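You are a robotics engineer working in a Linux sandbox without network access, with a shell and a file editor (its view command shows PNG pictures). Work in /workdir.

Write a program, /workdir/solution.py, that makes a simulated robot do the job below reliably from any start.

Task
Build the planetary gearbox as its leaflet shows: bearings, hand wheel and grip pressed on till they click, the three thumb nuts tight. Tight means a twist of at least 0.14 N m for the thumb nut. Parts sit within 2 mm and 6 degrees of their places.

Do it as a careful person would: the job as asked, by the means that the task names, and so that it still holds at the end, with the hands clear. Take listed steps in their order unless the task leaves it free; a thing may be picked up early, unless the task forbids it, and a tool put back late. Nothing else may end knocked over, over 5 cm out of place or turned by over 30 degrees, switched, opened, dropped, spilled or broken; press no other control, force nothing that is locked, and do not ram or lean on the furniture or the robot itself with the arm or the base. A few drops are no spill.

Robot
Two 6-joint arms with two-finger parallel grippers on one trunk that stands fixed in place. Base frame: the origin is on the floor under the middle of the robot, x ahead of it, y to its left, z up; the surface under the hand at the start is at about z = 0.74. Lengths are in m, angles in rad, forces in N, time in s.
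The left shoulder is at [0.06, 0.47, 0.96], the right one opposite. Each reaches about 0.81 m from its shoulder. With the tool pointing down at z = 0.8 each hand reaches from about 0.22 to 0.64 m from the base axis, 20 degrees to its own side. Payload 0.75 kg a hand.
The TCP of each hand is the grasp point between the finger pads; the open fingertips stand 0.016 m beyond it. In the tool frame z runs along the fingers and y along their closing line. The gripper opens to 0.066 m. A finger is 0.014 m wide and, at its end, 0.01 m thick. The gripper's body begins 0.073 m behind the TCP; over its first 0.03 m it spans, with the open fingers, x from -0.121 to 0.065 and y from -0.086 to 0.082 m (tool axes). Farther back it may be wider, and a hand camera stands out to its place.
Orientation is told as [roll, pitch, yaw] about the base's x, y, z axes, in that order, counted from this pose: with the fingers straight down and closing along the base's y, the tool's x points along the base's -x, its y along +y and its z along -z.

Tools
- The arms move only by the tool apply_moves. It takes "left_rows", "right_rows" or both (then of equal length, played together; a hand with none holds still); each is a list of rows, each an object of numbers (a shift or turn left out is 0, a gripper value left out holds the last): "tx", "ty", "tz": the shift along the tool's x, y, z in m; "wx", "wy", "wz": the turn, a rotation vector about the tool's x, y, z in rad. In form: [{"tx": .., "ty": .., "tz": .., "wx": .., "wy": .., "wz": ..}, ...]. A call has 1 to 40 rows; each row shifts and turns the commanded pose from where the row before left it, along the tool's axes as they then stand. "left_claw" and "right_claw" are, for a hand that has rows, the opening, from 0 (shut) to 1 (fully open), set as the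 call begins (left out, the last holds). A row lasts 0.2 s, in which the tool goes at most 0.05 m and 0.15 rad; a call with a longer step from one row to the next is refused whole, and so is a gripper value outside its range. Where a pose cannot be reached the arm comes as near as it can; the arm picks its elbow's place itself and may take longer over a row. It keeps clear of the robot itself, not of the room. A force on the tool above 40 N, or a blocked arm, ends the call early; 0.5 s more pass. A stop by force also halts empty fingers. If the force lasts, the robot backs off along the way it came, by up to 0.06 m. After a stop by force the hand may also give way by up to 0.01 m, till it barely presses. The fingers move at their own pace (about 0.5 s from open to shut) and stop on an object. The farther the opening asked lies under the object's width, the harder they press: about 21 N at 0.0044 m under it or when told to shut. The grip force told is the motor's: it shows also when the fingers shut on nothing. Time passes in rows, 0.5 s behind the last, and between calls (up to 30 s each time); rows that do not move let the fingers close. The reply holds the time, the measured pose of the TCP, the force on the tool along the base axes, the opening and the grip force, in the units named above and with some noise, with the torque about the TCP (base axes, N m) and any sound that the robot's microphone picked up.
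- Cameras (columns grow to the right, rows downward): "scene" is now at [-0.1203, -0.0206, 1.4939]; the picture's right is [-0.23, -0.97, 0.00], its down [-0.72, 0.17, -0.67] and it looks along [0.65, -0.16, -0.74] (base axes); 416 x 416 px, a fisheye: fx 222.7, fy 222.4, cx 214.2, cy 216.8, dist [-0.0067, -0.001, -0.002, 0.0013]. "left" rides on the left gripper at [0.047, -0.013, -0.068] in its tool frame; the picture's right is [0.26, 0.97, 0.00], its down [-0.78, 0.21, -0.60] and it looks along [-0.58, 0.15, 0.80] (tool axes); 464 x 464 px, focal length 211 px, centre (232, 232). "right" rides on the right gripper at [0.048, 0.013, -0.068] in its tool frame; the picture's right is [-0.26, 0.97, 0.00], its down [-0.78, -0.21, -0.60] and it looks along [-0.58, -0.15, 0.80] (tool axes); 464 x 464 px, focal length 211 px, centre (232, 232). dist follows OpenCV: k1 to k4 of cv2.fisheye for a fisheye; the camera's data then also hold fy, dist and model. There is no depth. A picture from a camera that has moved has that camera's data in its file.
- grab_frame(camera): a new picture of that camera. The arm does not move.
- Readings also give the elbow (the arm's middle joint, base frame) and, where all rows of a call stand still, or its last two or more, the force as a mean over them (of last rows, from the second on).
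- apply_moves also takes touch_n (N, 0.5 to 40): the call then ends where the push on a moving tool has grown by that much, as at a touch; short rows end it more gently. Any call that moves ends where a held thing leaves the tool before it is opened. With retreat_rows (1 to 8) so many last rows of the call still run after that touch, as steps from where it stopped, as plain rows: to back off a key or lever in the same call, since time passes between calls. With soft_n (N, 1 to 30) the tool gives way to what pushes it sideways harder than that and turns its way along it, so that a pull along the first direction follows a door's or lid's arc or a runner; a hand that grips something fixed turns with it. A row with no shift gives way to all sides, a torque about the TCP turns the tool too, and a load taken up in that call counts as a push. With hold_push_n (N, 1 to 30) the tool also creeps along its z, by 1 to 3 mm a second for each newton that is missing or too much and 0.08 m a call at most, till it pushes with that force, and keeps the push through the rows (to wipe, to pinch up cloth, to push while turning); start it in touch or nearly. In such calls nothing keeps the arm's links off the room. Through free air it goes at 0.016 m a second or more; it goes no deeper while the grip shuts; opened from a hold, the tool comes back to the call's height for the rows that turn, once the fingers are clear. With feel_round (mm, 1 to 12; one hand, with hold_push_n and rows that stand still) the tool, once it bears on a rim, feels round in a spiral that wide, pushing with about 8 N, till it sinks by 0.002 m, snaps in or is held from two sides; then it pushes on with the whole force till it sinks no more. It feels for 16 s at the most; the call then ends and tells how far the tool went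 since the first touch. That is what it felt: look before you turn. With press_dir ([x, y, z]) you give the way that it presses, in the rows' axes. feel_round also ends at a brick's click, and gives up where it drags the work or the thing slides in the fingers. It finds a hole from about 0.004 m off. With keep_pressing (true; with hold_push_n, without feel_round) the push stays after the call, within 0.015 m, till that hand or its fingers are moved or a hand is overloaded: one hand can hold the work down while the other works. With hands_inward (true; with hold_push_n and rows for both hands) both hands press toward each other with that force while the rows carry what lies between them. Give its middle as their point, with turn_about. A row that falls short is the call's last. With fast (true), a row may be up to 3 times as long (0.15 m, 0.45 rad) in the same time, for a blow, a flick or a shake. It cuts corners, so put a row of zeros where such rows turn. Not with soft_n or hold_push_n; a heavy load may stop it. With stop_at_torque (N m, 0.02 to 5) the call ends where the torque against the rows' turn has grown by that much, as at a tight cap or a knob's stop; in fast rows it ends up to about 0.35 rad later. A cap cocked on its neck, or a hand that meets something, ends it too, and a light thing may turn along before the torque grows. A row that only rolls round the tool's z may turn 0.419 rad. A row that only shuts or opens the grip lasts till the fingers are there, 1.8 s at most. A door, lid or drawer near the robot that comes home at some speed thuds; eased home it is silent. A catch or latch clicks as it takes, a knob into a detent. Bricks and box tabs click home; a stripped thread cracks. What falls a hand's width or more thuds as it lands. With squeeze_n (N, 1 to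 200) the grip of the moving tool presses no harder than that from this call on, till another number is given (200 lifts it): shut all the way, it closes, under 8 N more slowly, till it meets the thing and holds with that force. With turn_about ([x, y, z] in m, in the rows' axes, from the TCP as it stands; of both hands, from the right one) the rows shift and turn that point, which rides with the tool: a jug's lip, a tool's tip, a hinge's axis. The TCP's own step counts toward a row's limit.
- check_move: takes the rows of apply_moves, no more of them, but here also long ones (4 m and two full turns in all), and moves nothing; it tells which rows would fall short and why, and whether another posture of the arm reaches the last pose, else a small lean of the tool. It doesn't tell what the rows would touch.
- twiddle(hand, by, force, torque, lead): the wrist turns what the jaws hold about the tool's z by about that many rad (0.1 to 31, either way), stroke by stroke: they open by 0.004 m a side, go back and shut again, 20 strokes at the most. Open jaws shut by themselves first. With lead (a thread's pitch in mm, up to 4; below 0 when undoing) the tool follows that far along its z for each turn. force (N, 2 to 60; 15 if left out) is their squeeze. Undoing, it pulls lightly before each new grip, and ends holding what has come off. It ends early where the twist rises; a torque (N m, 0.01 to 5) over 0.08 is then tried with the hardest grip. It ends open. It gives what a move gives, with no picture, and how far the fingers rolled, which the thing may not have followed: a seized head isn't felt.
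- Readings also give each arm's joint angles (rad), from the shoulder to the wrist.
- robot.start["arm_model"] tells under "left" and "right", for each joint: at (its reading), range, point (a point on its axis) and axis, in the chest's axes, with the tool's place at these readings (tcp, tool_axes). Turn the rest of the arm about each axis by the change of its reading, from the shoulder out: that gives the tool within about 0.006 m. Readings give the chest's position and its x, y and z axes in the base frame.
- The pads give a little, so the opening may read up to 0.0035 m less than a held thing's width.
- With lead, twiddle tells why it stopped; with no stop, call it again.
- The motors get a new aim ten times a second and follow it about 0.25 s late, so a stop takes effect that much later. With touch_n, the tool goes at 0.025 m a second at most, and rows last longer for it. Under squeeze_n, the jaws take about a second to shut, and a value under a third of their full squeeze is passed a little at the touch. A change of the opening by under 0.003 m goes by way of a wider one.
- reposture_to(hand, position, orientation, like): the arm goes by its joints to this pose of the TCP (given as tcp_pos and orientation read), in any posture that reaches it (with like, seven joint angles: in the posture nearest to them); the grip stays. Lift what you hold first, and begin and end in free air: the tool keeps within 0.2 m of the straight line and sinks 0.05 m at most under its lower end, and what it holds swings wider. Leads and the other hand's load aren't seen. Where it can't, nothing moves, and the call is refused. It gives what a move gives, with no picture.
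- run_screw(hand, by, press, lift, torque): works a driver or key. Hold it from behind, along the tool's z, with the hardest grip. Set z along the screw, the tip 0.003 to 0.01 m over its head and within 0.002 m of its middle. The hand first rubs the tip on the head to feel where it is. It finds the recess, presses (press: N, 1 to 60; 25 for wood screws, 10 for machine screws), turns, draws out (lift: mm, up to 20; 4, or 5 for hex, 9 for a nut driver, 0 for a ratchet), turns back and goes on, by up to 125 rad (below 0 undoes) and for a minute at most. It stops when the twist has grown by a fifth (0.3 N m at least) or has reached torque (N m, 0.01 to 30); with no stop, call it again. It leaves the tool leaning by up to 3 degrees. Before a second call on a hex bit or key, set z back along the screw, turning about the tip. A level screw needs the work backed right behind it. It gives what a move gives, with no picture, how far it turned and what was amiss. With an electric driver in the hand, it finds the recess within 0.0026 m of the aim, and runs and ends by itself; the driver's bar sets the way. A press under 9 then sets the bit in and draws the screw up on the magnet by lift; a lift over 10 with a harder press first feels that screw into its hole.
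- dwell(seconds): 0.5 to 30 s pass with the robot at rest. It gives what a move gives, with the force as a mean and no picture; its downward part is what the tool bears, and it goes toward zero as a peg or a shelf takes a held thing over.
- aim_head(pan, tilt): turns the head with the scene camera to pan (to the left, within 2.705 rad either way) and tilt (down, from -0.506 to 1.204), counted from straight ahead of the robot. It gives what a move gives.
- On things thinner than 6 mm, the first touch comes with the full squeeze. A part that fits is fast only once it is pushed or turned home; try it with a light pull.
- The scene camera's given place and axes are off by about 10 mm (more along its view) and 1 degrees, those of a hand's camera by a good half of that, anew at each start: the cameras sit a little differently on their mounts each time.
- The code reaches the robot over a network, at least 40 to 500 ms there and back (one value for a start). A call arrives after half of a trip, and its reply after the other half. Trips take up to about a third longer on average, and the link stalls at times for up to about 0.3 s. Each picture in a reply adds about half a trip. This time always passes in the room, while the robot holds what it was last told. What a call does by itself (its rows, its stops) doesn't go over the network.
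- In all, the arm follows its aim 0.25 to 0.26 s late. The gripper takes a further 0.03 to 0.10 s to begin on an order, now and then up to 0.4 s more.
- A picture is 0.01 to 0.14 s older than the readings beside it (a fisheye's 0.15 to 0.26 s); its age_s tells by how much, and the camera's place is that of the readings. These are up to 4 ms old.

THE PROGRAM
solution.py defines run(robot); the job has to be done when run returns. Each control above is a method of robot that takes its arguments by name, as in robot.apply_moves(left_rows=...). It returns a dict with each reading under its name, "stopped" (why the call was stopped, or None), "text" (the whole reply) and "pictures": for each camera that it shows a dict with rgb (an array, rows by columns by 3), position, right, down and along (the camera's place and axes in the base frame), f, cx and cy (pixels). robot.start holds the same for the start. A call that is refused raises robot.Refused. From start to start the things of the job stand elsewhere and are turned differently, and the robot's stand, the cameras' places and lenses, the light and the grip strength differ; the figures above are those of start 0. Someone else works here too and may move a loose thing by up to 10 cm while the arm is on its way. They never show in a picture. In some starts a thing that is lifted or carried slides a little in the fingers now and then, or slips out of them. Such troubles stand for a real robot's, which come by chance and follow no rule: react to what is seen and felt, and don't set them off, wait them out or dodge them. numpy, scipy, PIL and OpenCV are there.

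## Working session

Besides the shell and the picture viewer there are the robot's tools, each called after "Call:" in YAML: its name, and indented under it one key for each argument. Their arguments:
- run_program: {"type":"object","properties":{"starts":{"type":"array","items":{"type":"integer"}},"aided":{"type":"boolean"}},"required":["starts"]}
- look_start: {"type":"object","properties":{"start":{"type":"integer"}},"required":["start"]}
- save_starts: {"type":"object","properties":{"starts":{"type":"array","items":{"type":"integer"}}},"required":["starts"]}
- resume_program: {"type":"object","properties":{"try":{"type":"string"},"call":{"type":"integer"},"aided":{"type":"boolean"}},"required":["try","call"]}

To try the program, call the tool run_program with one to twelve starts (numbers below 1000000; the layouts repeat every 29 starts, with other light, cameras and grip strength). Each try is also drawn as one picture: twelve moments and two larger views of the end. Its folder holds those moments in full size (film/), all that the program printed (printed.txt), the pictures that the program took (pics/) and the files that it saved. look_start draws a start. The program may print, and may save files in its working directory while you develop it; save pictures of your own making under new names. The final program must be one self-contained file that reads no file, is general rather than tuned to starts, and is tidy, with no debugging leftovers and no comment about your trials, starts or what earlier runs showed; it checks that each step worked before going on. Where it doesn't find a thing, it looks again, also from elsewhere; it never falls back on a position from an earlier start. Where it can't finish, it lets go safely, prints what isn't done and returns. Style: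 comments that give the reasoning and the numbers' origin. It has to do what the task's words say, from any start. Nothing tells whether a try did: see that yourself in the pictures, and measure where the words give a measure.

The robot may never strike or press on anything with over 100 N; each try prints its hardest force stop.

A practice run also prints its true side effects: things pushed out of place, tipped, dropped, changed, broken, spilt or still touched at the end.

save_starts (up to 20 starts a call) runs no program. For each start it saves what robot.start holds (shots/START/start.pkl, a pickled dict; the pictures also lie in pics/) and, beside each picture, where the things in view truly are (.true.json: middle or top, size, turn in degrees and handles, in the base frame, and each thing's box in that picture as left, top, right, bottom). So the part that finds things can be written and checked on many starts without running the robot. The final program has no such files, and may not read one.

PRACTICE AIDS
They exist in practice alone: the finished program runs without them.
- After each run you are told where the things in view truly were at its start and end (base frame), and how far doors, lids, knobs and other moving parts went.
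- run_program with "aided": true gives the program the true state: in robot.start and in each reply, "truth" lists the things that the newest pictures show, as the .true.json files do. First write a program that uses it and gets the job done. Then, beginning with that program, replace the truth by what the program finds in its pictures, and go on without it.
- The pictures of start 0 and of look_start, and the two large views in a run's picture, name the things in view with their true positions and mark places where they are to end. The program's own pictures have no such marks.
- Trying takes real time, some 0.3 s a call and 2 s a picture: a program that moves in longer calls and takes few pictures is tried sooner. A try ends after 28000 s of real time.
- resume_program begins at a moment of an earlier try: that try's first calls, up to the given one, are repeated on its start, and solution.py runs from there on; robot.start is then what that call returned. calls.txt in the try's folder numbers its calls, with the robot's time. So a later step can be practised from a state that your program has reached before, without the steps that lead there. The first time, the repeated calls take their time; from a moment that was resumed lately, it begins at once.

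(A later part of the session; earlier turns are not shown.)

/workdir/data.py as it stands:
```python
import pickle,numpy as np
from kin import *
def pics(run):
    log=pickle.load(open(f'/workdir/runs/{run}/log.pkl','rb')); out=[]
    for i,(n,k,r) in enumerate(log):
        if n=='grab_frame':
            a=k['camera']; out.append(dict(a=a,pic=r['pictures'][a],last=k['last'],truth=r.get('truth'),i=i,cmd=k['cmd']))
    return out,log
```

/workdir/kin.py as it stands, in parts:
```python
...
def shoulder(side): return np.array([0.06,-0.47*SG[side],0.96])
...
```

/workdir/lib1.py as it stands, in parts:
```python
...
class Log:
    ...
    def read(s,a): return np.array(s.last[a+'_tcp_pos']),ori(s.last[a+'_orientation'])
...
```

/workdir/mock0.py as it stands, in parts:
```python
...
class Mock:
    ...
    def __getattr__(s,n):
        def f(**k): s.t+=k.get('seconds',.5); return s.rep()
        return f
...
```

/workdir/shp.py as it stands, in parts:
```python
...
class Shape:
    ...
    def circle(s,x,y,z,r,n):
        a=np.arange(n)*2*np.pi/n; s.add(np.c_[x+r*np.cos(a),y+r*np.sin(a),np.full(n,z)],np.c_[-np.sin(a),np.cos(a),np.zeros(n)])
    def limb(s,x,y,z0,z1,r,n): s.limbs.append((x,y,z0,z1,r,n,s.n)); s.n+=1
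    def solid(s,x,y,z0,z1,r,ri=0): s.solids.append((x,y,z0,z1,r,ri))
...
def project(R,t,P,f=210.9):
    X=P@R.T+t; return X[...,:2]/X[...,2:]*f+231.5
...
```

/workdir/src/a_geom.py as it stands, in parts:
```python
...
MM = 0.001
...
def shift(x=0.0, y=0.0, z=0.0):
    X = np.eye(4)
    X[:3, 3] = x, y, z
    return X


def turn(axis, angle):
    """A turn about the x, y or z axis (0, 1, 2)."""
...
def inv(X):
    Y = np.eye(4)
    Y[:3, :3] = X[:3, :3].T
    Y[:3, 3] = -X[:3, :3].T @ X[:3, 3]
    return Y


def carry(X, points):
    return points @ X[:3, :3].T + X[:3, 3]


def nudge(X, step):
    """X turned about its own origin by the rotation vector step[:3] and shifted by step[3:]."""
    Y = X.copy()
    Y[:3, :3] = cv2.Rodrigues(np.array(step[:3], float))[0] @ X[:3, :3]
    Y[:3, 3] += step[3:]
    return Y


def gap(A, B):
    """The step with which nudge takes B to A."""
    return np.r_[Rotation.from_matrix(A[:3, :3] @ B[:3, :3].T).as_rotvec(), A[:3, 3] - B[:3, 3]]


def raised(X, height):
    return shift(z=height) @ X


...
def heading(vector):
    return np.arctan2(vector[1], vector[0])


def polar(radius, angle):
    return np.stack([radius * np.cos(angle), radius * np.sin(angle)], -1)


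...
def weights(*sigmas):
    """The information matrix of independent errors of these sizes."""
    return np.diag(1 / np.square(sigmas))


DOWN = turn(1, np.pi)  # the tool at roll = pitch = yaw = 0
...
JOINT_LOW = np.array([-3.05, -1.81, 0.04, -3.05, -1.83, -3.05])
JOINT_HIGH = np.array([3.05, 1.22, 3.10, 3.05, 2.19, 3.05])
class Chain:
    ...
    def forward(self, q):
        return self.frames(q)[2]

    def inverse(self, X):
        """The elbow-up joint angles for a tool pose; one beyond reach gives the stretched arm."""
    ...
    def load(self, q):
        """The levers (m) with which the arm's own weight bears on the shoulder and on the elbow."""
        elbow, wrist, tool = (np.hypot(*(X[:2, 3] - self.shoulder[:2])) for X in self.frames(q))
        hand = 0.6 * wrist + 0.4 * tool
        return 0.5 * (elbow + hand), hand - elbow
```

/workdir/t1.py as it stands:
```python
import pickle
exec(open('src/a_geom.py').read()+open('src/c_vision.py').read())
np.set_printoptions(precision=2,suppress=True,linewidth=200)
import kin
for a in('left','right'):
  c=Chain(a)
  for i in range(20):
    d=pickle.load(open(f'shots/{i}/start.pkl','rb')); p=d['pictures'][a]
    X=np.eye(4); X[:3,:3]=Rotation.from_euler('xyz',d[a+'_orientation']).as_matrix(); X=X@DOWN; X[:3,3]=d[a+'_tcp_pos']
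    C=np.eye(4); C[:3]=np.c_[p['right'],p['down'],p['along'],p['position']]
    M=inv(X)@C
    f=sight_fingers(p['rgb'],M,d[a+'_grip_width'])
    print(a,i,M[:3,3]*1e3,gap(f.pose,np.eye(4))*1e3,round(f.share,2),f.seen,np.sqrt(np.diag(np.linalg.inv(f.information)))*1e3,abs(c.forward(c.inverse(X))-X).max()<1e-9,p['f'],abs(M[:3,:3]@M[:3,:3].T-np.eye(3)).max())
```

View /workdir/v/a.png

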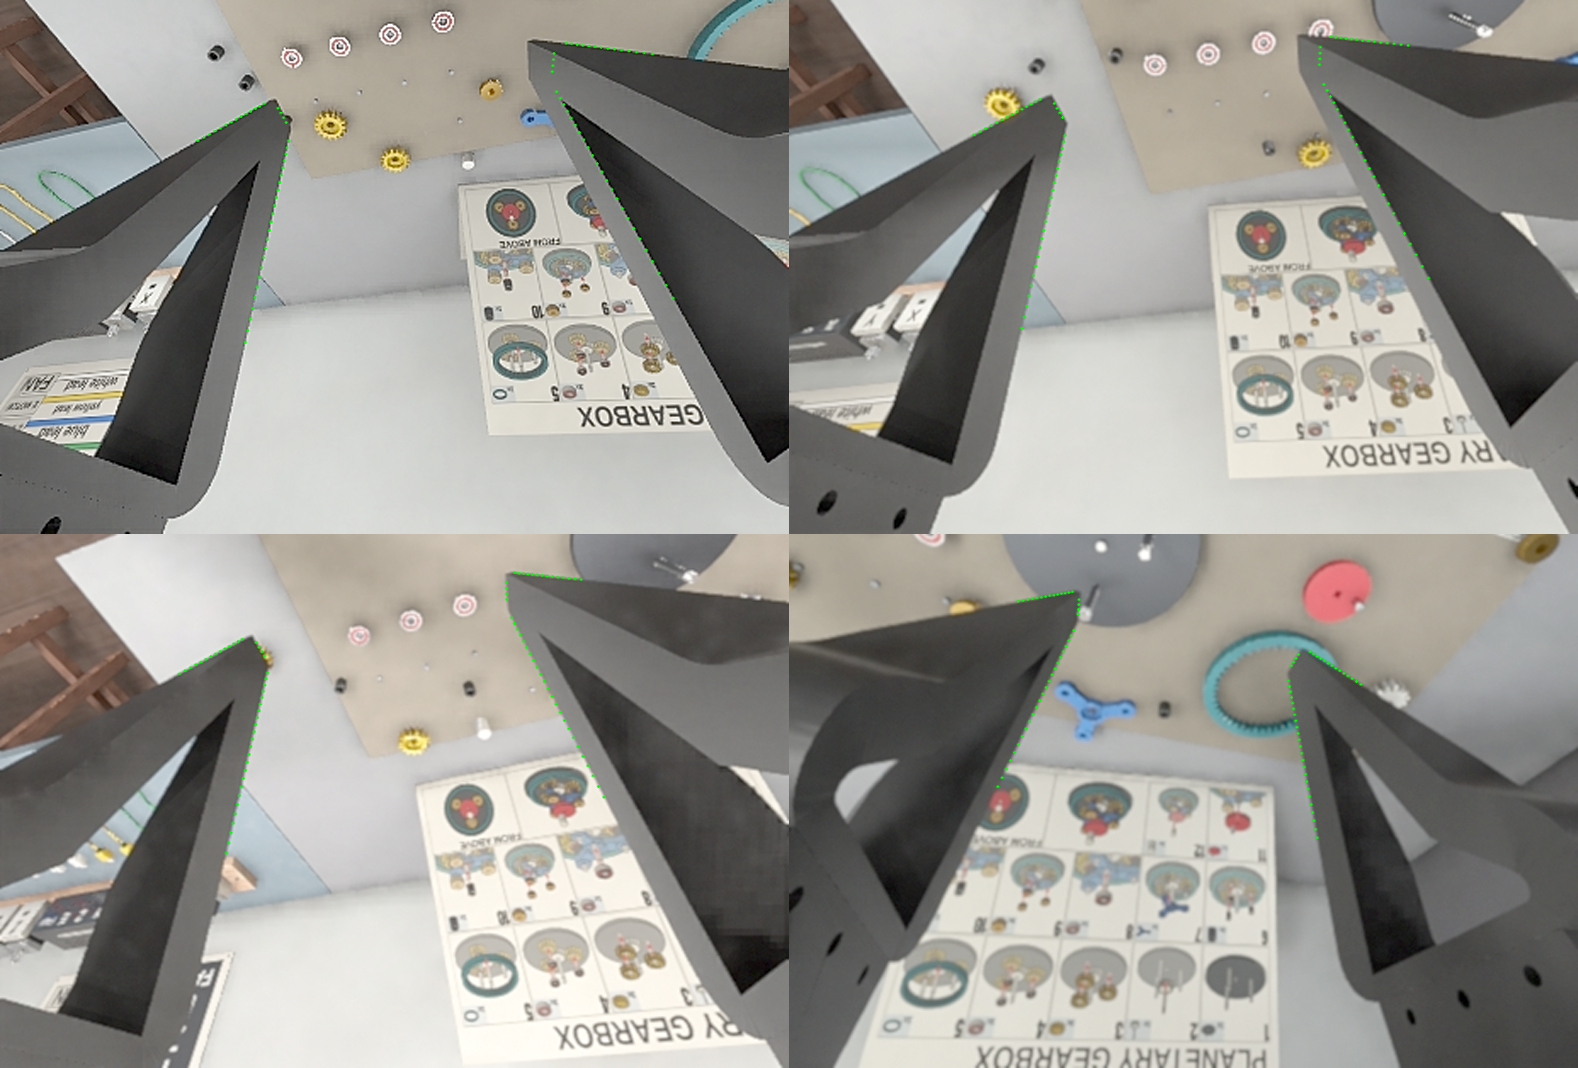

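```bash
cd /workdir; python3 - <<'E'
s=open('src/c_vision.py').read()
i=s.index('def sight_fingers')
s=s[:i]+'''def sight_fingers(rgb, mount, width):
    """The tool's pose in a picture whose camera is put at the given mount, which may be 15 mm off.

    The fingers have windows with edges much like their outline, so several guesses are followed up and the
    one with the strongest step from dark to bright wins."""
    picture, shape = Picture(rgb, mount, np.zeros((SIZE, SIZE), np.uint8)), finger_shape(width)

    def contrast(uv, normals, blur):
        across = [sample(cv2.GaussianBlur(part.mean(2), (0, 0), blur), uv) for part in picture.slope]
        return np.clip(across[0] * normals[:, 0] + across[1] * normals[:, 1], -10, 40 / blur).sum(-1)

    shifts = np.mgrid[-15:15.1:1.5, -15:15.1:1.5, -15:15.1:1.5].reshape(3, -1).T * MM
    normals = picture.trace(np.eye(4), shape.points, shape.tangents)[1]
    score, fits = contrast(picture.project(shape.points + shifts[:, None]), normals, 3), []
    for _ in range(6):
        best = shifts[score.argmax()]
        score[np.linalg.norm(shifts - best, axis=1) < 2.5 * MM] = -np.inf
        fits.append(picture.fit(shape, shift(*best), weights(0.012, 0.012, 0.012, 0.01, 0.01, 0.01), (8, 5, 3, 2),
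                                colour=BRIGHT, guess=np.eye(4)))
    return max(fits, key=lambda fit: contrast(*picture.trace(fit.pose, shape.points, shape.tangents), 1))
'''
open('src/c_vision.py','w').write(s)
E
time python3 t1.py | cut -c1-100 | awk '{print}' | sed 's/\[[^]]*\]//' | tail -22
```

```text
left 18  [-0.6   0.41 18.23 -7.84  3.4   6.42] 0.99 84 [3.17 4.58 2.72 0.07 0.
left 19  [ 3.15 -3.1  -0.79 -0.97 -0.28 -4.59] 0.98 84 [2.24 3.12 1.85 0.05 0.
right 0  [ 12.62 -10.41  13.13  -1.08  -2.88   1.49] 0.93 84 [2.74 3.53 1.89 0
right 1  [ -5.66   5.25 -13.16  -1.26   1.4    0.98] 1.0 84 [2.41 3.28 1.91 0.
right 2  [ 2.81 -0.07  4.87  2.91  1.52  0.31] 0.93 84 [2.88 3.55 1.91 0.04 0.
right 3  [ -1.39  -8.32 -10.19   1.96  -2.34  -1.82] 1.0 84 [2.24 3.1  1.78 0.
right 4  [ 9.09 -0.97 25.42 -4.24  1.47  6.04] 0.93 84 [3.01 4.09 2.16 0.06 0.
right 5  [-7.32 -5.35 11.2  -2.26  3.09 -4.14] 0.96 84 [2.49 3.28 2.03 0.05 0.
right 6  [-6.62  7.88 -2.29  6.33  1.21 -8.34] 0.99 84 [2.17 2.74 1.55 0.04 0.
right 7  [-8.46 -3.49 -8.04 -4.34  8.09 -1.4 ] 0.99 84 [2.49 3.43 2.14 0.05 0.
right 8  [ -8.46 -11.   -11.45  -5.52   2.88   4.24] 0.99 84 [2.55 3.63 2.09 0
right 9  [ 2.21 -6.69 23.73 -0.36  5.62 -4.87] 0.88 84 [2.69 3.4  1.9  0.05 0.
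right 10  [-12.76  -8.59  -1.07   0.51   7.59  -7.4 ] 0.99 84 [2.27 2.94 1.89 
right 11  [ 1.87  5.65 31.71  2.68  1.23 -4.43] 0.88 84 [2.76 3.43 1.83 0.05 0
right 12  [ -9.17 -10.56  -9.05   0.14  -1.85   0.7 ] 1.0 84 [2.29 3.18 1.78 0
right 13  [  8.85 -10.46  15.04  -0.01   3.93   1.61] 0.94 84 [2.62 3.43 1.76 
right 14  [ 6.06 -1.95  3.57  0.43 -2.86 -0.43] 1.0 84 [2.35 3.21 1.79 0.05 0.
right 15  [ 9.26 -6.52 33.38 -0.51 -0.64 -5.73] 0.88 84 [2.95 3.61 2.07 0.06 0
right 16  [-8.36  0.18 36.04  1.5   5.86 -7.21] 0.89 84 [2.53 3.12 1.75 0.04 0
right 17  [ 1.2   0.91 -4.05  5.16  2.18 -7.29] 1.0 84 [2.16 2.78 1.61 0.04 0.
right 18  [-3.55 -9.32 -5.4  -1.64 -5.14 -3.27] 0.98 84 [2.52 3.4  2.15 0.06 0
right 19  [  0.05 -11.21  -1.21  -2.26   4.32  -6.98] 0.94 84 [2.22 2.98 1.98 
real	0m11.529s
user	0m10.934s
sys	0m1.110s
```

```bash
cd /workdir; python3 - <<'E'
s=open('src/c_vision.py').read()
i=s.index('def sight_fingers')
s=s[:i]+'''def sight_fingers(rgb, mount, width):
    """The tool's pose in a picture whose camera is put at the given mount, which may be 15 mm off.

    The fingers have windows with edges much like their outline. Only beside the outline is it bright, and
    several guesses are followed up, of which the one that agrees best wins."""
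    picture, shape = Picture(rgb, mount, np.zeros((SIZE, SIZE), np.uint8)), finger_shape(width)
    grey = np.clip(cv2.GaussianBlur(picture.smooth.mean(2), (0, 0), 1.5), 80, 160)
    shifts = np.mgrid[-15:15.1:1.5, -15:15.1:1.5, -15:15.1:1.5].reshape(3, -1).T * MM
    normals = picture.trace(np.eye(4), shape.points, shape.tangents)[1]
    uv = picture.project(shape.points + shifts[:, None])
    score, fits = (sample(grey, uv + 4 * normals) - sample(grey, uv - 4 * normals)).sum(1), []
    for _ in range(5):
        best = shifts[score.argmax()]
        score[np.linalg.norm(shifts - best, axis=1) < 2.5 * MM] = -np.inf
        fits.append(picture.fit(shape, shift(*best), weights(0.012, 0.012, 0.012, 0.01, 0.01, 0.01), (8, 5, 3, 2),
                                colour=BRIGHT, guess=np.eye(4)))
    return max(fits, key=lambda fit: fit.share)
'''
open('src/c_vision.py','w').write(s)
E
time python3 t1.py | cut -c1-90 | sed 's/\[[^]]*\]//' 
```

```text
left 0  [ 1.5  -5.08  3.5   3.32 -4.61 -1.26] 1.0 84 [2.23 3.12 1.66
left 1  [12.22 -3.04  3.93 -0.32  2.2   8.5 ] 1.0 84 [2.76 4.06 2.  
left 2  [ -9.3  -10.47   7.25   7.4    1.52  -0.04] 0.98 84 [2.31 3.
left 3  [13.74 -4.53  3.74 -4.77 -3.95  9.21] 0.95 84 [2.79 4.15 2.2
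left 4  [-3.47  4.86  9.8  -5.56  0.61  8.26] 0.94 84 [3.28 4.68 2.4
left 5  [16.47  5.15  0.3  -3.14  2.15  5.99] 1.0 84 [2.78 3.99 2.08
left 6  [ 6.69 -8.31 -3.88  0.03 -4.42 -5.93] 0.98 84 [2.43 3.26 1.9
left 7  [ 0.94 -5.49  4.85 -1.63  1.78  9.53] 0.99 84 [2.57 3.74 1.8
left 8  [ 3.9  -0.04  3.29  5.87 -4.25 -7.06] 1.0 84 [2.17 2.92 1.61
left 9  [-3.51 -3.66  0.35  2.65  0.35 -3.47] 0.98 84 [2.38 3.31 1.7
left 10  [  5.01  -4.71   2.76 -10.02  -6.31 -17.19] 0.61 84 [ 5.61 
left 11  [ 9.34 -1.4   9.41 -6.61 -5.23  5.16] 0.89 84 [2.93 4.22 2.
left 12  [ 0.72 -2.2  -1.82 -5.24  6.22  5.39] 0.93 84 [2.96 4.24 2.
left 13  [-5.56 -8.6  -3.62  6.5  -0.24 -2.16] 0.96 84 [2.41 3.49 1.
left 14  [14.18 -5.59 -0.67 -1.16 -3.1  -6.9 ] 0.99 84 [2.33 3.23 2.
left 15  [  8.62   0.28  13.05   5.4    1.64 -12.89] 0.96 84 [2.21 3
left 16  [-1.9  -3.07  2.71  1.38  0.22 -2.99] 0.99 84 [2.35 3.28 1.
left 17  [-7.81  4.28 11.81  2.01  2.95  1.8 ] 0.92 84 [2.75 3.71 1.
left 18  [-0.61  0.43 18.26 -7.84  3.4   6.42] 0.99 84 [3.17 4.57 2.
left 19  [ 3.19 -3.13 -0.73 -0.97 -0.28 -4.59] 0.98 84 [2.24 3.12 1.
right 0  [  5.8   -9.19 -13.33  -3.01  -6.15   7.59] 0.98 84 [2.56 3
right 1  [ -5.66   5.23 -13.14  -1.26   1.4    0.98] 1.0 84 [2.41 3.
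right 2  [ 2.87 -0.08  4.93  2.91  1.52  0.31] 0.93 84 [2.87 3.55 1.
right 3  [ -1.32  -8.31 -10.1    1.96  -2.34  -1.82] 1.0 84 [2.24 3.
right 4  [ 0.28 -0.   -5.4  -6.48 -1.89 13.05] 0.95 84 [3.02 4.3  2.
right 5  [-7.3  -5.26 11.23 -2.26  3.09 -4.14] 0.96 84 [2.49 3.28 2.
right 6  [-6.68  7.93 -2.32  6.33  1.21 -8.35] 0.99 84 [2.17 2.75 1.
right 7  [-8.43 -3.42 -7.96 -4.34  8.09 -1.4 ] 0.99 84 [2.49 3.43 2.
right 8  [ -8.5  -11.03 -11.46  -5.52   2.88   4.24] 0.99 84 [2.55 3
right 9  [ 2.18 -6.7  23.65 -0.36  5.62 -4.87] 0.87 84 [2.7  3.4  1.
right 10  [-12.73  -8.86  -1.01   0.51   7.59  -7.39] 0.99 84 [2.25 
right 11  [-6.03  4.6   3.67  0.62 -2.3   2.62] 0.93 84 [2.72 3.56 1
right 12  [ -9.14 -10.5   -9.03   0.14  -1.85   0.7 ] 1.0 84 [2.29 3
right 13  [  2.72  -8.72 -11.57  -2.48   0.41   9.41] 0.92 84 [3.21 
right 14  [ 6.   -2.11  3.55  0.44 -2.86 -0.43] 1.0 84 [2.35 3.2  1.
right 15  [-1.37 -7.68 -0.16 -2.54 -4.19  0.72] 1.0 84 [2.66 3.66 2.
right 16  [-19.74  -1.61   2.43  -0.89   2.24   0.51] 0.92 84 [2.75 
right 17  [ 1.22  0.9  -3.96  5.16  2.18 -7.28] 1.0 84 [2.16 2.79 1.
right 18  [-3.47 -9.3  -5.32 -1.65 -5.14 -3.26] 0.98 84 [2.53 3.4  2
right 19  [  0.06 -11.12  -1.2   -2.26   4.32  -6.98] 0.94 84 [2.22 
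real	0m9.729s
user	0m8.410s
sys	0m1.862s
```

```bash
cd /workdir; python3 - <<'E'
s=open('src/c_vision.py').read()
s=s.replace("grey = np.clip(cv2.GaussianBlur(picture.smooth.mean(2), (0, 0), 1.5), 80, 160)","grey = np.sqrt(cv2.GaussianBlur(picture.smooth.mean(2), (0, 0), 1.5) + 1)").replace("for _ in range(5):\n        best","for _ in range(16):\n        best").replace("< 2.5 * MM]","< 3.1 * MM]")
open('src/c_vision.py','w').write(s)
E
time python3 t1.py | cut -c1-90 | sed 's/\[[^]]*\]//' | awk '{print}' | grep -E "left 1[018]|right (4|9|11|13|15|16|0) "
cat > src/b_arm.py <<'E'


# ---------------------------------------------------------------- the arms

FULL_OPENING = 0.066
ROW_SHIFT, ROW_TURN, ROWS = 0.045, 0.135, 40  # a tenth under the robot's limits for a row; rows in a call


def reading(reply, side):
    X = np.eye(4)
    X[:3, :3] = Rotation.from_euler("xyz", reply[side + "_orientation"]).as_matrix()
    X[:3, 3] = reply[side + "_tcp_pos"]
    return X @ DOWN


def camera_pose(data):
    X = np.eye(4)
    X[:3, :3] = Rotation.from_matrix(np.c_[data["right"], data["down"], data["along"]]).as_matrix()
    X[:3, 3] = data["position"]
    return X


class Link:
    """The robot, with its newest readings at hand."""

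    def __init__(self, robot):
        self.robot, self.reply = robot, robot.start

    def call(self, name, **arguments):
        reply = getattr(self.robot, name)(**arguments)
        if "left_tcp_pos" in reply:
            self.reply = reply
        return reply


class Arm(Chain):
    """One arm. Poses handed to it are true ones; its encoders read each joint off by a constant and a sag."""

    def __init__(self, link, side):
        super().__init__(side)
        self.link, self.side = link, side
        self.offsets, self.sag = np.zeros(6), np.zeros(2)
        self.mount = inv(reading(link.reply, side)) @ camera_pose(link.reply["pictures"][side])
        self.command = reading(link.reply, side)  # rows count from the commanded pose, which is never told
        self.lag = np.zeros(6)  # how far the command has to lie beyond where the joints are to come to rest

    @property
    def joints(self):
        return self.inverse(reading(self.link.reply, self.side))

    @property
    def tool(self):
        return self.actual(self.joints)

    @property
    def width(self):
        return self.link.reply[self.side + "_grip_width"]

    def error(self, q):
        return self.offsets + np.r_[0, self.sag * self.load(q), 0, 0, 0]

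    def actual(self, q):
        return self.forward(q + self.error(q))

    def aim(self, X):
        q = self.inverse(X)
        return q - self.error(q - self.offsets)

    def reaches(self, X, margin=0.25):
        """The margin is the elbow's least bend: a nearly stretched arm cannot correct its reach."""
        q = self.aim(X)
        return q[2] > 0.2 + margin and q[4] > 0.25 and (q > JOINT_LOW + 0.08).all() and (q < JOINT_HIGH - 0.08).all()

    def rows(self, path, pace=1.0):
        """Rows that take the command through these joint angles, straight in the joints."""
        rows, q0 = [], self.inverse(self.command)
        for q1 in path:
            n = 0
            while True:
                n += 1
                poses = [self.command] + [self.forward(q0 + (q1 - q0) * k / n) for k in range(1, n + 1)]
                steps = np.array([gap(inv(A) @ B, np.eye(4)) for A, B in zip(poses, poses[1:])])
                excess = max(np.linalg.norm(steps[:, :3], axis=1).max() / ROW_TURN,
                             np.linalg.norm(steps[:, 3:], axis=1).max() / ROW_SHIFT) / pace
                if excess <= 1:
                    break
                n = max(n, int(n * excess) - 1)
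            rows += [dict(zip(("wx", "wy", "wz", "tx", "ty", "tz"), map(float, step))) for step in steps]
            self.command, q0 = poses[-1], q1
        return rows

    def play(self, rows, opening=None, **options):
        if opening is not None:
            options[self.side + "_claw"] = float(np.clip(opening / FULL_OPENING, 0, 1))
        for first in range(0, len(rows), ROWS):
            reply = self.link.call("apply_moves", **{self.side + "_rows": rows[first:first + ROWS]}, **options)
            if reply["stopped"]:
                break
        if reply["stopped"] or "hold_push_n" in options or "soft_n" in options:
            self.command = self.forward(self.joints + self.lag)
        return reply

    def follow(self, poses, pace=1.0, **options):
        return self.play(self.rows([self.aim(X) + self.lag for X in poses], pace), **options)

    def grip(self, opening, rows=1, **options):
        return self.play([{"tx": 0.0}] * rows, opening, **options)

    def snap(self):
        return self.link.call("grab_frame", camera=self.side)["pictures"][self.side]["rgb"]

    def picture(self, rgb, q, width):
        return Picture(rgb, self.actual(q) @ self.mount, finger_mask(self.mount, width))

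    def look(self):
        return self.picture(self.snap(), self.joints, self.width)
E
cat > src/d_shapes.py <<'E'


# ---------------------------------------------------------------- the parts (mm, measured in close pictures)

TABLE, MAT = 0.740, 0.748
POSTS = polar(37.5, np.arange(3) * 2 * np.pi / 3)


def base_shape():
    shape = Shape()
    shape.circle(75, 10, 120)
    shape.circle(75, 0, 60)
    shape.solid(75, 0, 10)
    for post in POSTS:
        shape.limb(3.45, 13, 56, 10, post)
        shape.circle(3.2, 59.3, 14, post)
        shape.solid(3.4, 10, 59.3, at=post)
    shape.circle(3.5, 17.6, 12)
    return shape
E
cat > src/e_calib.py <<'E'


# ---------------------------------------------------------------- calibration

def root(information, floor):
    """The matrix that scales a pose's error to unit size, given its information and a floor under its spread."""
    spread = np.linalg.inv(information + weights(1, 1, 1, 0.1, 0.1, 0.1)) + np.diag(np.square(floor))
    return np.linalg.cholesky(np.linalg.inv(spread)).T


def calibrate(arms, fingers, sightings, base):
    """Fit both arms' joint offsets, sag and camera mounts, and the base's place, to all sightings.

    fingers: for each arm, the camera's pose that a Fit of its fingers began from, and that Fit.
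    sightings: (arm, joint readings, the camera's pose then assumed, the Fit of the base)."""
    mounts = [inv(fit.pose) @ mount for mount, fit in fingers]
    finger_scales = [root(fit.information, [0.004] * 3 + [0.4 * MM] * 3) for _, fit in fingers]
    scales = [root(fit.information, [0.003] * 3 + [0.4 * MM] * 3) for *_, fit in sightings]
    spread = np.r_[np.tile([0.04] * 6 + [0.02] * 2 + [0.03] * 3 + [0.01] * 3, 2), 1, 1, 1]

    def apply(x):
        for arm, mount, part in zip(arms, mounts, x[:28].reshape(2, 14)):
            arm.offsets, arm.sag, arm.mount = part[:6], part[6:8], nudge(np.eye(4), part[8:]) @ mount
        return nudge(base, [0, 0, x[28], x[29], x[30], 0])

    def misses(x):
        place = apply(x)
        parts = [scale @ gap(mount @ inv(arm.mount), fit.pose)
                 for arm, (mount, fit), scale in zip(arms, fingers, finger_scales)]
        parts += [scale @ gap(camera @ inv(arm.actual(q) @ arm.mount) @ place, fit.pose)
                  for (arm, q, camera, fit), scale in zip(sightings, scales)]
        return np.r_[np.concatenate(parts), x / spread]

    result = least_squares(misses, np.zeros(31), x_scale=0.01, loss="soft_l1", f_scale=2, ftol=1e-4)
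    return apply(result.x), np.sqrt(np.square(result.fun[12:-31].reshape(-1, 6)).mean(1))


def sight_base(picture, shape, X, sweep):
    """Fit the base after sweeping the camera's aim by up to that many rad for the dark disc's rim."""
    grey = np.log(cv2.GaussianBlur(picture.smooth.mean(2), (0, 0), 1.5) + 10)
    slope = [cv2.Scharr(grey, -1, *order) / 32 * (picture.covered == 0) for order in ((1, 0), (0, 1))]
    rim, seen = shape.tags == 0, inv(picture.camera) @ X
    normals = picture.trace(X, shape.points[rim], shape.tangents[rim])[1]
    aims = np.arange(-sweep, sweep, 0.007)
    tries = np.array([turn(0, a) @ turn(1, b) @ shift(*(k * seen[:3, 3])) @ seen
                      for a in aims for b in aims for k in (-0.07, -0.035, 0, 0.035, 0.07)])
    uv = pixels(shape.points[rim] @ tries[:, :3, :3].transpose(0, 2, 1) + tries[:, None, :3, 3])
    score = np.clip(sample(slope[0], uv) * normals[:, 0] + sample(slope[1], uv) * normals[:, 1], -0.02, 0.06).sum(1)
    return picture.fit(shape, picture.camera @ tries[score.argmax()], weights(0.06, 0.06, 0.1, 0.02, 0.02, 0.02),
                       (10, 8, 6, 5, 4, 3, 2, 2))
E
cat > dev.py <<'E'
import glob,pickle,os,time,traceback
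exec(''.join(open(f).read() for f in sorted(glob.glob('/workdir/src/*.py'))))
np.set_printoptions(precision=2,suppress=True,linewidth=220)
E
cat > t3.py <<'E'
from dev import *
import data
for run in ['008_start1','008_start5','008_start8','008_start12']:
    P,log=data.pics(run); st=log[0][2]; b=[t for t in st['truth'] if t['name']=='gearbox base'][0]
    class R: start=st
    link=Link(R); arms=[Arm(link,s) for s in('left','right')]
    B=shift(*b['centre'][:2],MAT)@turn(2,np.radians(b['yaw']+90)); sh=base_shape()
    F=[];S=[];t0=time.time()
    for a in arms:
        Q=[p for p in P[10:] if p['a']==a.side][::3]
        f=sight_fingers(np.mean([p['pic']['rgb'] for p in Q],0),a.mount,.0661); F.append((a.mount,f)); a.mount=inv(f.pose)@a.mount; print(f.share,gap(f.pose,np.eye(4))*1e3)
        for p in Q:
            q=a.inverse(reading(p['last'],a.side)); pic=a.picture(p['pic']['rgb'],q,.066); f=sight_base(pic,sh,B,.14)
            if f.share>.6:S.append((a,q,pic.camera,f))
    t1=time.time(); B2,r=calibrate(arms,F,S,B); print(run,len(S),gap(B2,B)*1e3,r,t1-t0,time.time()-t1)
    for a,(m,f) in zip(arms,F):
        print(a.offsets*1e3,a.sag*1e3,gap(m@inv(a.mount),f.pose)*1e3)
        E=[]
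        for p in [p for p in P[10:] if p['a']==a.side][1::3]:
            q=a.inverse(reading(p['last'],a.side)); pic=a.picture(p['pic']['rgb'],q,.066); f=pic.fit(sh,B2,weights(.01,.01,.01,.005,.005,.005),(4,3,2,2)); E.append(np.r_[gap(f.pose,B2)*1e3,f.share])
        print('   held out',np.mean(E,0),np.std(E,0))
E
python3 t3.py
```

```text
left 10  [ 7.05 -3.73  5.57 -5.73 -5.96 10.5 ] 0.95 84 [2.82 4.24 2.
left 11  [ 9.33 -1.36  9.42 -6.61 -5.23  5.16] 0.89 84 [2.93 4.23 2.
left 18  [-0.63  0.55 18.28 -7.84  3.4   6.41] 0.99 84 [3.17 4.57 2.
right 0  [  5.82  -9.32 -13.16  -3.02  -6.14   7.61] 0.98 84 [2.56 3
right 4  [ 0.28 -0.   -5.4  -6.48 -1.89 13.05] 0.95 84 [3.02 4.3  2.
right 9  [-12.57  -4.67 -20.7    3.97   2.11 -16.66] 0.89 84 [2.35 2
right 11  [-6.05  4.5   3.64  0.62 -2.29  2.62] 0.93 84 [2.71 3.55 1
right 13  [  8.85 -10.17  14.93  -0.01   3.93   1.6 ] 0.94 84 [2.62 
right 15  [-1.38 -7.77 -0.22 -2.54 -4.19  0.72] 1.0 84 [2.66 3.66 2.
right 16  [-19.72  -1.62   2.45  -0.89   2.24   0.51] 0.92 84 [2.75 
1.0 [12.78 -6.06  4.23 -0.43  2.32  8.76]
1.0 [ -6.06   5.22 -13.52  -1.39   1.36   1.23]
008_start1 24 [  0.     0.   -16.03  -0.1   -2.29   0.  ] [1.73 1.71 0.47 0.67 0.78 0.85 1.58 1.82 0.57 0.74 1.15 1.33 0.77 0.98 1.9  0.63 0.87 0.69 0.65 0.4  0.86 0.76 1.24 1.09] 8.858192682266235 3.3730647563934326
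[ -5.22  -7.73   8.05  28.62 -14.67 -51.17] [2.51 1.3 ] [-0.35  8.55 -0.31  0.18 -0.09 -0.27]
   held out [-0.44  0.36  0.3  -0.04 -0.11  0.07  0.83] [5.3  3.26 2.64 0.46 0.49 0.87 0.07]
[ -2.68  -3.93  -7.64   3.28  13.67 -20.82] [ 7.66 25.96] [-0.05  6.76 -0.2   0.04  0.11 -1.  ]
   held out [-2.79 -0.29 -0.18 -0.31  0.07 -0.01  0.87] [1.66 2.04 2.43 0.32 0.25 0.55 0.05]
1.0 [16.93  4.59  0.54 -2.94  2.13  5.52]
1.0 [-7.96 -5.53 11.93 -2.23  3.11 -4.19]
008_start5 24 [ 0.    0.    2.94 -1.25  0.79  0.  ] [8.54 1.68 1.05 1.18 3.31 1.09 0.92 1.77 1.07 1.23 0.72 0.94 0.95 0.79 1.27 6.01 0.74 1.6  0.74 1.09 0.82 0.55 0.67 1.6 ] 8.934988737106323 2.7823925018310547
[ -5.53   7.89 -11.48  -5.4   38.67  28.39] [-1.84  6.53] [-1.85  3.84  0.19  0.65 -0.66 -0.39]
   held out [-0.37  1.04 -1.27  0.03 -0.42  0.    0.84] [4.29 4.02 3.8  0.39 0.37 0.81 0.06]
[  9.63  12.77  -2.18 -25.11   7.77  11.38] [ -5.32 -23.82] [ 0.4   3.86 -0.3   0.45 -0.05 -0.31]
   held out [-0.32  3.32  5.43 -0.11  0.27  0.06  0.83] [3.01 3.32 5.15 0.39 0.55 0.66 0.06]
1.0 [ 3.69 -1.45  3.04  5.85 -4.19 -6.98]
1.0 [ -8.44 -10.88 -11.15  -5.55   2.88   4.3 ]
008_start8 24 [ 0.    0.   16.18  4.33  3.22  0.  ] [1.49 0.96 1.28 1.5  4.24 0.98 1.57 0.83 1.28 1.48 1.46 1.31 1.03 1.2  1.18 2.3  0.81 0.75 0.91 4.64 4.09 1.07 2.23 0.65] 8.213998317718506 2.6629858016967773
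[ -2.63   3.9   -3.17 -19.47   1.17   0.77] [1.24 5.59] [-1.11  4.22 -0.13  0.37  0.11  0.15]
   held out [-2.47  0.94 -2.95  0.28 -0.16 -0.37  0.81] [3.7  3.67 3.55 0.7  0.27 0.61 0.05]
[ -4.66  -6.27  -7.04  33.08 -21.23 -34.19] [17.95  5.35] [ 0.93  1.84  0.44  0.84  0.28 -0.26]
   held out [-2.41  1.01 -0.99  0.04  0.27  0.21  0.82] [2.68 2.6  4.45 0.3  0.39 0.64 0.03]
1.0 [ 0.34 -3.44 -1.1  -5.38  6.33  5.6 ]
1.0 [ -9.   -10.82  -8.63   0.08  -1.85   0.87]
008_start12 21 [ 0.    0.   -0.14  4.19  1.92  0.  ] [ 1.61  4.97  1.11  8.54  6.81  2.44  2.52  1.26  1.31  1.48  1.4   1.17  4.77 13.85  0.76  1.46  1.6   6.55  5.77  1.48  5.6 ] 7.276320219039917 2.433946371078491
[ 22.6   13.07  -5.17 -72.5  -23.82  11.07] [-0.38 -5.35] [ 3.26  4.48  1.58  0.71  0.25 -0.57]
   held out [-1.55  9.43  0.03 -0.03 -0.26 -0.12  0.85] [3.01 2.68 1.92 0.35 0.71 0.75 0.07]
[-19.11  -6.26   3.55  53.79 -22.72  51.4 ] [17.42 -2.03] [-0.3   4.52 -0.83  0.71  0.19 -0.33]
   held out [-3.76  4.21  8.13  0.14  0.35  0.37  0.83] [3.52 2.74 4.17 0.33 0.82 0.38 0.06]
real	0m13.814s
user	0m12.368s
sys	0m1.971s
```

```bash
cd /workdir; cat >> src/b_arm.py <<'E'

    def travel(self, X, height, opening=None):
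        """Rise to the travel height, cross over and come down to X."""
        start = self.tool
        path = [raised(start, rise) for rise in np.arange(0.02, height - start[2, 3] + 0.019, 0.02)]
        path += [raised(X, rise) for rise in np.arange(0.03, height - X[2, 3] + 0.029, 0.03)[::-1]]
        return self.follow(path + [X], opening=opening)

    def arrive(self, X, tolerance=0.5 * MM, tries=4, rise=0.03):
        """Come down to X until it is met sideways.

        Friction leaves each joint short of its aim, by much the same whenever it comes the same way. So the
        hand always comes from above, with the joints that a descent hardly moves coming from one side, and
        what was missing is added to the next try's aim."""
        goal = self.aim(X)
        above, aside = self.aim(raised(X, rise)) - goal, np.array([0.012, 0, 0, 0.025, 0, 0.025])
        for attempt in range(tries):
            path = [goal + self.lag + 1.2 * above + aside]
            path += [goal + self.lag + above * (1 - t) + aside * max(0, 1 - 2 * t) for t in np.arange(1, 7) / 6]
            self.play(self.rows(path))
            miss = gap(X, self.tool)
            if np.hypot(*miss[3:5]) < tolerance and np.linalg.norm(miss[:3]) < 0.012 and -0.005 < miss[5] < 0.002:
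                break
            if attempt < tries - 1:
                self.lag += (goal - self.joints) * (0.7 if attempt else 1)
        return miss


def hand_pose(point, yaw, pitch=0.0):
    """The tool at a point, closing level; it looks out along yaw and leans back from it by pitch."""
    return shift(*point) @ turn(2, yaw) @ turn(1, -pitch) @ DOWN
E
cat > exp.py <<'E'
from dev import *
class LogLink(Link):
    def __init__(s,robot): super().__init__(robot); s.n=0; s.truth=robot.start.get('truth'); s.shots=[]; s.trace=[]
    def call(s,name,**k):
        r=super().call(name,**k); s.n+=1
        if r.get('truth'): s.truth=r['truth']
        s.trace.append((name,k,{a:b for a,b in r.items() if a not in('pictures','truth','arm_model')}))
        extra=[l for l in r['text'].split('\n') if not l.startswith(('left_','right_','time','chest','head'))]
        if name!='grab_frame' and (r['stopped'] or len(extra)>0) and (r['stopped'] or extra!=getattr(s,'ex',None)): print('  [%d]'%s.n,name,r['stopped'],extra)
        s.ex=extra
        return r
class Exp:
    def __init__(s,robot,state=None):
        s.link=LogLink(robot); s.sh=base_shape()
        if state:
            st=pickle.load(open(state,'rb')); s.arms=[]
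            for d in st['arms']:
                a=Arm.__new__(Arm); a.__dict__.update(d); a.link=s.link; s.arms.append(a)
            s.__dict__.update(st['vars']); s.link.n=st['n']
        else: s.arms=[Arm(s.link,x) for x in('left','right')]; s.T=list(robot.start.get('truth') or [])
        s.L,s.R=s.arms
    def save(s):
        pickle.dump(dict(n=s.link.n,arms=[{k:v for k,v in a.__dict__.items() if k!='link'} for a in s.arms],vars={k:v for k,v in s.__dict__.items() if k in('B','T','keep')}),open('state%d.pkl'%s.link.n,'wb')); print('saved',s.link.n,'t',s.link.reply['time'])
    def end(s): pickle.dump((s.link.shots,s.link.trace),open('log.pkl','wb'))
    def pic(s,a,tag=''):
        p=a.look(); s.link.shots.append(dict(tag=tag,n=s.link.n,side=a.side,rgb=p.rgb,camera=p.camera,mount=a.mount,tool=a.tool,width=a.width,truth=s.link.truth,q=a.joints,B=getattr(s,'B',None))); return p
    def near(s,name,p): 
        return min([t for t in s.link.truth if name in t['name']],key=lambda t:np.linalg.norm(np.array(t['centre'][:2])-p[:2]),default=None)
    def show(s,a,name,p,tag=''):
        s.pic(a,tag); t=s.near(name,np.array(p)); print(s.link.n,tag,name,t and (t['centre'],t['yaw'],t['tilt'],t['foot_top_z']),'tool',a.tool[:3,3]*1e3,'w',a.width,'F',s.link.reply[a.side+'_ft_force']); return t
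    def az(s,a,p): return heading(np.array(p)[:2]-a.shoulder[:2])
    def park(s,a):
        p=[.33,-.4*a.sense,.98]; a.travel(hand_pose(p,s.az(a,p),.3),.95)
    def calib(s):
        b=[t for t in s.T if t['name']=='gearbox base'][0]; B=shift(*b['centre'][:2],MAT)@turn(2,np.radians(b['yaw']+90)); F=[];V=[]
        s.park(s.R)
        for a in s.arms:
            Q=[]
            for dy,dp,roll,d in[(0,0,-1.1,.2),(-.5,.3,-.5,.17),(0,.5,0,.24),(0,0,0,.17),(.5,.3,.5,.22),(0,0,1.1,.18),(.3,.15,-.3,.26),(-.3,.1,.6,.2)]:
                for pitch in np.arange(0,1,.05):
                    X=hand_pose([0,0,0],s.az(a,B[:3,3])+dy,pitch)@turn(2,roll); ray=np.array([0,-.48,1]); ray/=np.linalg.norm(ray)
                    X[:3,3]=B[:3,3]+[0,0,.02]-carry(X@a.mount,ray*d)
                    if pitch>=dp and a.reaches(X,.35): break
                X[2,3]=max(X[2,3],.85); a.follow([X]); s.link.call('dwell',seconds=.5); Q.append((s.pic(a,'cal').rgb,a.joints))
            f=sight_fingers(np.mean([r for r,q in Q],0),a.mount,a.width); F.append((a.mount,f)); a.mount=inv(f.pose)@a.mount; V+=[(a,r,q) for r,q in Q]; s.park(a)
        for sweep in(.14,0):
            S=[]
            for a,r,q in V:
                pic=a.picture(r,q,.066); f=sight_base(pic,s.sh,B,sweep) if sweep else pic.fit(s.sh,B2,weights(.015,.015,.015,.005,.005,.005),(5,4,3,2,2))
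                if f.share>.6:S.append((a,q,pic.camera,f))
            B2,r=calibrate(s.arms,F,S,B,.0002); print('cal',len(S),gap(B2,B)*1e3,r)
        s.B=B2
        for a in s.arms: print(a.offsets*1e3,a.sag*1e3)
    def lower(s,a,X,tol=.0007,**k):
        "straight down until the measured height is that of X"
        for i in range(6):
            d=a.tool[2,3]-X[2,3]
            if d<tol: break
            C=a.actual(a.inverse(a.command)-a.lag); n=int(np.ceil(d/.006))
            r=a.follow([raised(C,-d*(j+1)/n) for j in range(n)],**k)
            if r['stopped']: break
    def down(s,a):
        X=a.tool; d=inv(a.forward(a.aim(X)))@a.forward(a.aim(raised(X,-.01))); d=d[:3,3]; return [float(v) for v in d/np.linalg.norm(d)]
    def push(s,a,f,n=5,**k):
        z=a.tool[:3,3].copy(); r=a.play([{'tx':0.}]*n,hold_push_n=f,press_dir=s.down(a),**k); print('   push',f,k,'moved',(a.tool[:3,3]-z)*1e3,'F',r[a.side+'_ft_force'],'t',r['time']); return r
def guard(f):
    def run(robot):
        box=[]
        try: f(robot,box)
        except Exception: print(traceback.format_exc()[-900:])
        if box: box[0].end()
    return run
E
sed -i 's/def calibrate(arms, fingers, sightings, base):/def calibrate(arms, fingers, sightings, base, known=1):/; s/ \* 3, 2), 1, 1, 1\]/ * 3, 2), known * 30, known, known]/' src/e_calib.py
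cat > solution.py <<'E'
import sys; sys.path.insert(0,'/workdir')
from exp import *
@guard
def run(robot,box):
    e=Exp(robot); box.append(e); e.calib(); e.save(); a=e.L
    t=[t for t in e.T if 'sun' in t['name']][0]; c=np.array(t['centre']); top=t['foot_top_z'][1]
    G=hand_pose([c[0],c[1],top-.008],e.az(a,c))@shift(x=-.003)
    a.travel(raised(G,.05),.93,.03); print(a.arrive(raised(G,.03))*1e3); e.show(a,'sun',c,'hover')
    e.lower(a,G); e.show(a,'sun',c,'around'); a.grip(0,3); t=e.show(a,'sun',c,'shut')
    a.follow([raised(G,.03),raised(G,.06)]); t=e.show(a,'sun',c,'lifted'); H=inv(a.tool)@shift(*t['centre']); print('in hand',H[:3,3]*1e3)
    b=e.B[:3,3]; X=hand_pose([0,0,0],e.az(a,b)); X[:3,3]=b+[0,0,.010+.034]-carry(X,H[:3,3])
    a.travel(raised(X,.07),.93); e.show(a,'sun',b,'over'); print(a.arrive(raised(X,.013))*1e3); t=e.show(a,'sun',b,'hover'); print('base',b*1e3); e.save()
    e.push(a,4); e.show(a,'sun',b,'pushed'); e.push(a,4); e.show(a,'sun',b,'pushed')
    a.grip(.025,3); e.show(a,'sun',b,'open'); a.follow([raised(a.tool,.03),raised(a.tool,.06)]); e.show(a,'sun',b,'clear')
    X=a.forward(a.aim(raised(X,.08))); print(np.array(X[:3,3])*1e3); t0=e.link.reply['time']
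    q=a.inverse(X); r=e.link.call('reposture_to',hand='left',position=[float(v) for v in X[:3,3]],orientation=[float(v) for v in Rotation.from_matrix((X@DOWN)[:3,:3]).as_euler('xyz')],like=[float(v) for v in np.insert(q,2,0)]); print(r['text'],r['time']-t0,(q-a.joints)*1e3); a.command=X; e.save()
E
python3 - <<'E'
import re
s=open('/workdir/mock0.py').read()
s=s.replace("def f(**k): s.t+=","def f(**k): s.t+=")
open('/workdir/mock0.py','w').write(s)
E
timeout 200 python3 mock0.py 0 2>&1 | cut -c1-200 | tail -30
```

```text
saved 66 t 83.00000000000038
   push 4 {} moved [0. 0. 0.] F [-0.9, -0.7, -0.4] t 84.7000000000004
68 pushed sun ([0.359, 0.411, 0.782], -165.0, 0, [0.748, 0.816]) tool [338.79 108.21 891.04] w 0.0661 F [-0.9, -0.7, -0.4]
   push 4 {} moved [0. 0. 0.] F [-0.9, -0.7, -0.4] t 86.90000000000042
70 pushed sun ([0.359, 0.411, 0.782], -165.0, 0, [0.748, 0.816]) tool [338.79 108.21 891.04] w 0.0661 F [-0.9, -0.7, -0.4]
72 open sun ([0.359, 0.411, 0.782], -165.0, 0, [0.748, 0.816]) tool [338.79 108.21 891.04] w 0.0661 F [-0.9, -0.7, -0.4]
74 clear sun ([0.359, 0.411, 0.782], -165.0, 0, [0.748, 0.816]) tool [338.12 108.56 951.04] w 0.0661 F [-0.9, -0.7, -0.4]
[338.76 108.24 958.03]
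time: 0.0
left_tcp_pos: [0.3997, 0.2675, 1.0515]
left_orientation: [0.007, 0.011, -0.002]
left_ft_force: [-0.9, -0.7, -0.4]
left_ft_torque: [0.02, -0.02, 0.0]
left_grip_width: 0.0661
left_grip_force: 0.1
left_joint angles: [0.538, 0.131, 0.0, 1.436, 0.0, 1.588, 0.536]
left_elbow: [0.144, 0.4203, 1.2511]
right_tcp_pos: [0.3365, -0.1101, 0.987]
right_orientation: [-0.009, 0.007, 0.0]
right_ft_force: [0.3, 0.0, -0.5]
right_ft_torque: [0.06, 0.0, -0.02]
right_grip_width: 0.066
right_grip_force: 0.1
right_joint angles: [0.916, 0.347, 0.0, 1.34, 0.0, 1.464, 0.916]
right_elbow: [0.1577, -0.343, 1.2233]
chest position: [0.0, 0.0, 0.9601]
chest axes: [[1.0, 0.0, 0.0], [0.0, 1.0, 0.0], [0.0, 0.0, 1.0]]
head pan, tilt: [-0.234, 0.834] 0.5 [ -0.56  -3.01 -19.18  -0.28  22.23   0.39]
saved 75 t 91.30000000000044
mock ok 91.30000000000044 75
```

Call:
run_program:
  starts: [0]
  aided: true

```text
start 0: the program ran to its end; ended at 138 s after 79 calls; force stops 0; side effects: none; picture: runs/012_start0/film.png
truly, at the start (base frame, m): gearbox base middle [0.337, 0.11, 0.778], turned -1.0 degrees; sun gear middle [0.359, 0.411, 0.782], turned -165.0 degrees; planet gear middle [0.498, -0.356, 0.747], turned -103.0 degrees; planet gear middle [0.317, -0.112, 0.755], turned 61.0 degrees; planet gear middle [0.32, -0.041, 0.755], turned 6.0 degrees; ring gear middle [0.488, 0.398, 0.755], turned 21.0 degrees; three-armed carrier middle [0.536, 0.051, 0.753], turned 113.0 degrees; spacer middle [0.395, 0.252, 0.756], turned 24.0 degrees; spacer middle [0.494, -0.198, 0.756], turned 85.0 degrees; spacer middle [0.532, -0.127, 0.756], turned -100.0 degrees; spacer middle [0.439, -0.023, 0.756], turned 71.0 degrees; ball bearing middle [0.405, -0.034, 0.758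], turned -89.0 degrees; ball bearing middle [0.405, -0.09, 0.758], turned -89.0 degrees; ball bearing middle [0.406, -0.146, 0.758], turned -89.0 degrees; ball bearing middle [0.407, -0.202, 0.758], turned -89.0 degrees; thumb nut middle [0.442, 0.256, 0.755], turned 124.0 degrees
truly, at the end (base frame, m): gearbox base middle [0.337, 0.11, 0.778], turned -1.0 degrees; sun gear middle [0.337, 0.11, 0.794], turned 154.0 degrees; planet gear middle [0.498, -0.356, 0.747], turned -103.0 degrees; planet gear middle [0.317, -0.112, 0.755], turned 61.0 degrees; planet gear middle [0.32, -0.041, 0.755], turned 6.0 degrees; ring gear middle [0.488, 0.398, 0.755], turned 21.0 degrees; three-armed carrier middle [0.536, 0.051, 0.753], turned 113.0 degrees; spacer middle [0.395, 0.252, 0.756], turned 24.0 degrees; spacer middle [0.494, -0.198, 0.756], turned 85.0 degrees; spacer middle [0.532, -0.127, 0.756], turned -100.0 degrees; spacer middle [0.439, -0.023, 0.756], turned 71.0 degrees; ball bearing middle [0.405, -0.034, 0.758], turned -89.0 degrees; ball bearing middle [0.405, -0.09, 0.758], turned -89.0 degrees; ball bearing middle [0.406, -0.146, 0.758], turned -89.0 degrees; ball bearing middle [0.407, -0.202, 0.758], turned -89.0 degrees; thumb nut middle [0.442, 0.256, 0.755], turned 124.0 degrees
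 of: [2.967, -2.967]"]
63 lifted sun ([0.352, 0.412, 0.832], -165.0, 2, [0.797, 0.867]) tool [354.68 411.1  854.75] w 0.0067 F [-1.7, 0.3, -9.2]
in hand [ 2.05  0.43 22.83]
  [64] apply_moves None ["left joints allow a turn about the tool's z of: [2.967, -2.967]"]
65 over sun ([0.338, 0.116, 0.861], 154.0, 1, [0.827, 0.896]) tool [339.78 111.85 885.39] w 0.0067 F [1.9, -3.4, 5.2]
  [66] apply_moves None ["left joints allow a turn about the tool's z of: [2.967, -2.967]"]
[ 0.98  2.3  -1.56  0.02  0.26  0.58]
70 hover sun ([0.336, 0.112, 0.804], 154.0, 1, [0.77, 0.839]) tool [337.85 107.8  827.25] w 0.0067 F [2.3, -3.9, 4.9]
base [336.96 109.95 748.  ]
saved 70 t 126.4
  [71] apply_moves None ["left joints allow a turn about the tool's z of: [2.967, -2.967]"]
   push 4 {} moved [ 0.93 -0.81 -8.79] F [0.0, -1.1, 4.2] t 128.9
72 pushed sun ([0.337, 0.111, 0.795], 154.0, 1, [0.761, 0.83]) tool [338.78 106.99 818.46] w 0.0067 F [0.0, -1.1, 4.2]
  [73] apply_moves None ["left joints allow a turn about the tool's z of: [2.967, -2.967]"]
   push 4 {} moved [ 0.76 -0.55 -2.21] F [-0.5, 0.5, 11.2] t 131.4
74 pushed sun ([0.337, 0.11, 0.794], 154.0, 0, [0.76, 0.828]) tool [339.54 106.44 816.25] w 0.0067 F [-0.5, 0.5, 11.2]
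  [75] apply_moves None ["left joints allow a turn about the tool's z of: [2.967, -2.967]"]
76 open sun ([0.337, 0.11, 0.794], 154.0, 0, [0.76, 0.828]) tool [339.34 106.44 816.25] w 0.0245 F [3.5, -3.7, 0.4]
  [77] apply_moves None ["left joints allow a turn about the tool's z of: [2.967, -2.967]"]
78 clear sun ([0.337, 0.11, 0.794], 154.0, 0, [0.76, 0.828]) tool [334.52 112.42 851.5 ] w 0.0245 F [-1.0, 1.4, -7.1]
[339.28 104.54 895.26]
time: 138.3
left_tcp_pos: [0.3352, 0.1097, 0.8734]
left_orientation: [0.045, 0.032, -0.917]
left_ft_force: [-1.3, 2.3, -7.3]
left_ft_torque: [-0.26, -0.1, 0.04]
left_grip_width: 0.0245
left_grip_force: 0.1
left_joint angles: [0.937, 0.468, 0.0, 1.543, -0.047, 1.164, 0.04]
left_elbow: [0.1736, 0.3155, 1.2015]
right_tcp_pos: [0.3286, -0.3998, 0.9788]
right_orientation: [0.016, -0.302, 0.246]
right_ft_force: [3.0, 0.7, -1.2]
right_ft_torque: [0.04, -0.02, 0.05]
right_grip_width: 0.066
right_grip_force: 0.0
right_joint angles: [0.246, -0.421, 0.0, 2.292, 0.017, 0.97, -0.01]
right_elbow: [-0.0022, -0.4866, 1.2598]
chest position: [0.0, 0.0, 0.9601]
chest axes: [[1.0, 0.0, 0.0], [0.0, 1.0, 0.0], [0.0, 0.0, 1.0]]
head pan, tilt: [-0.234, 0.834] 1.8000000000000114 [ -1.05 -38.39 -15.87   1.48   7.02   0.02]
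saved 79 t 138.3
```

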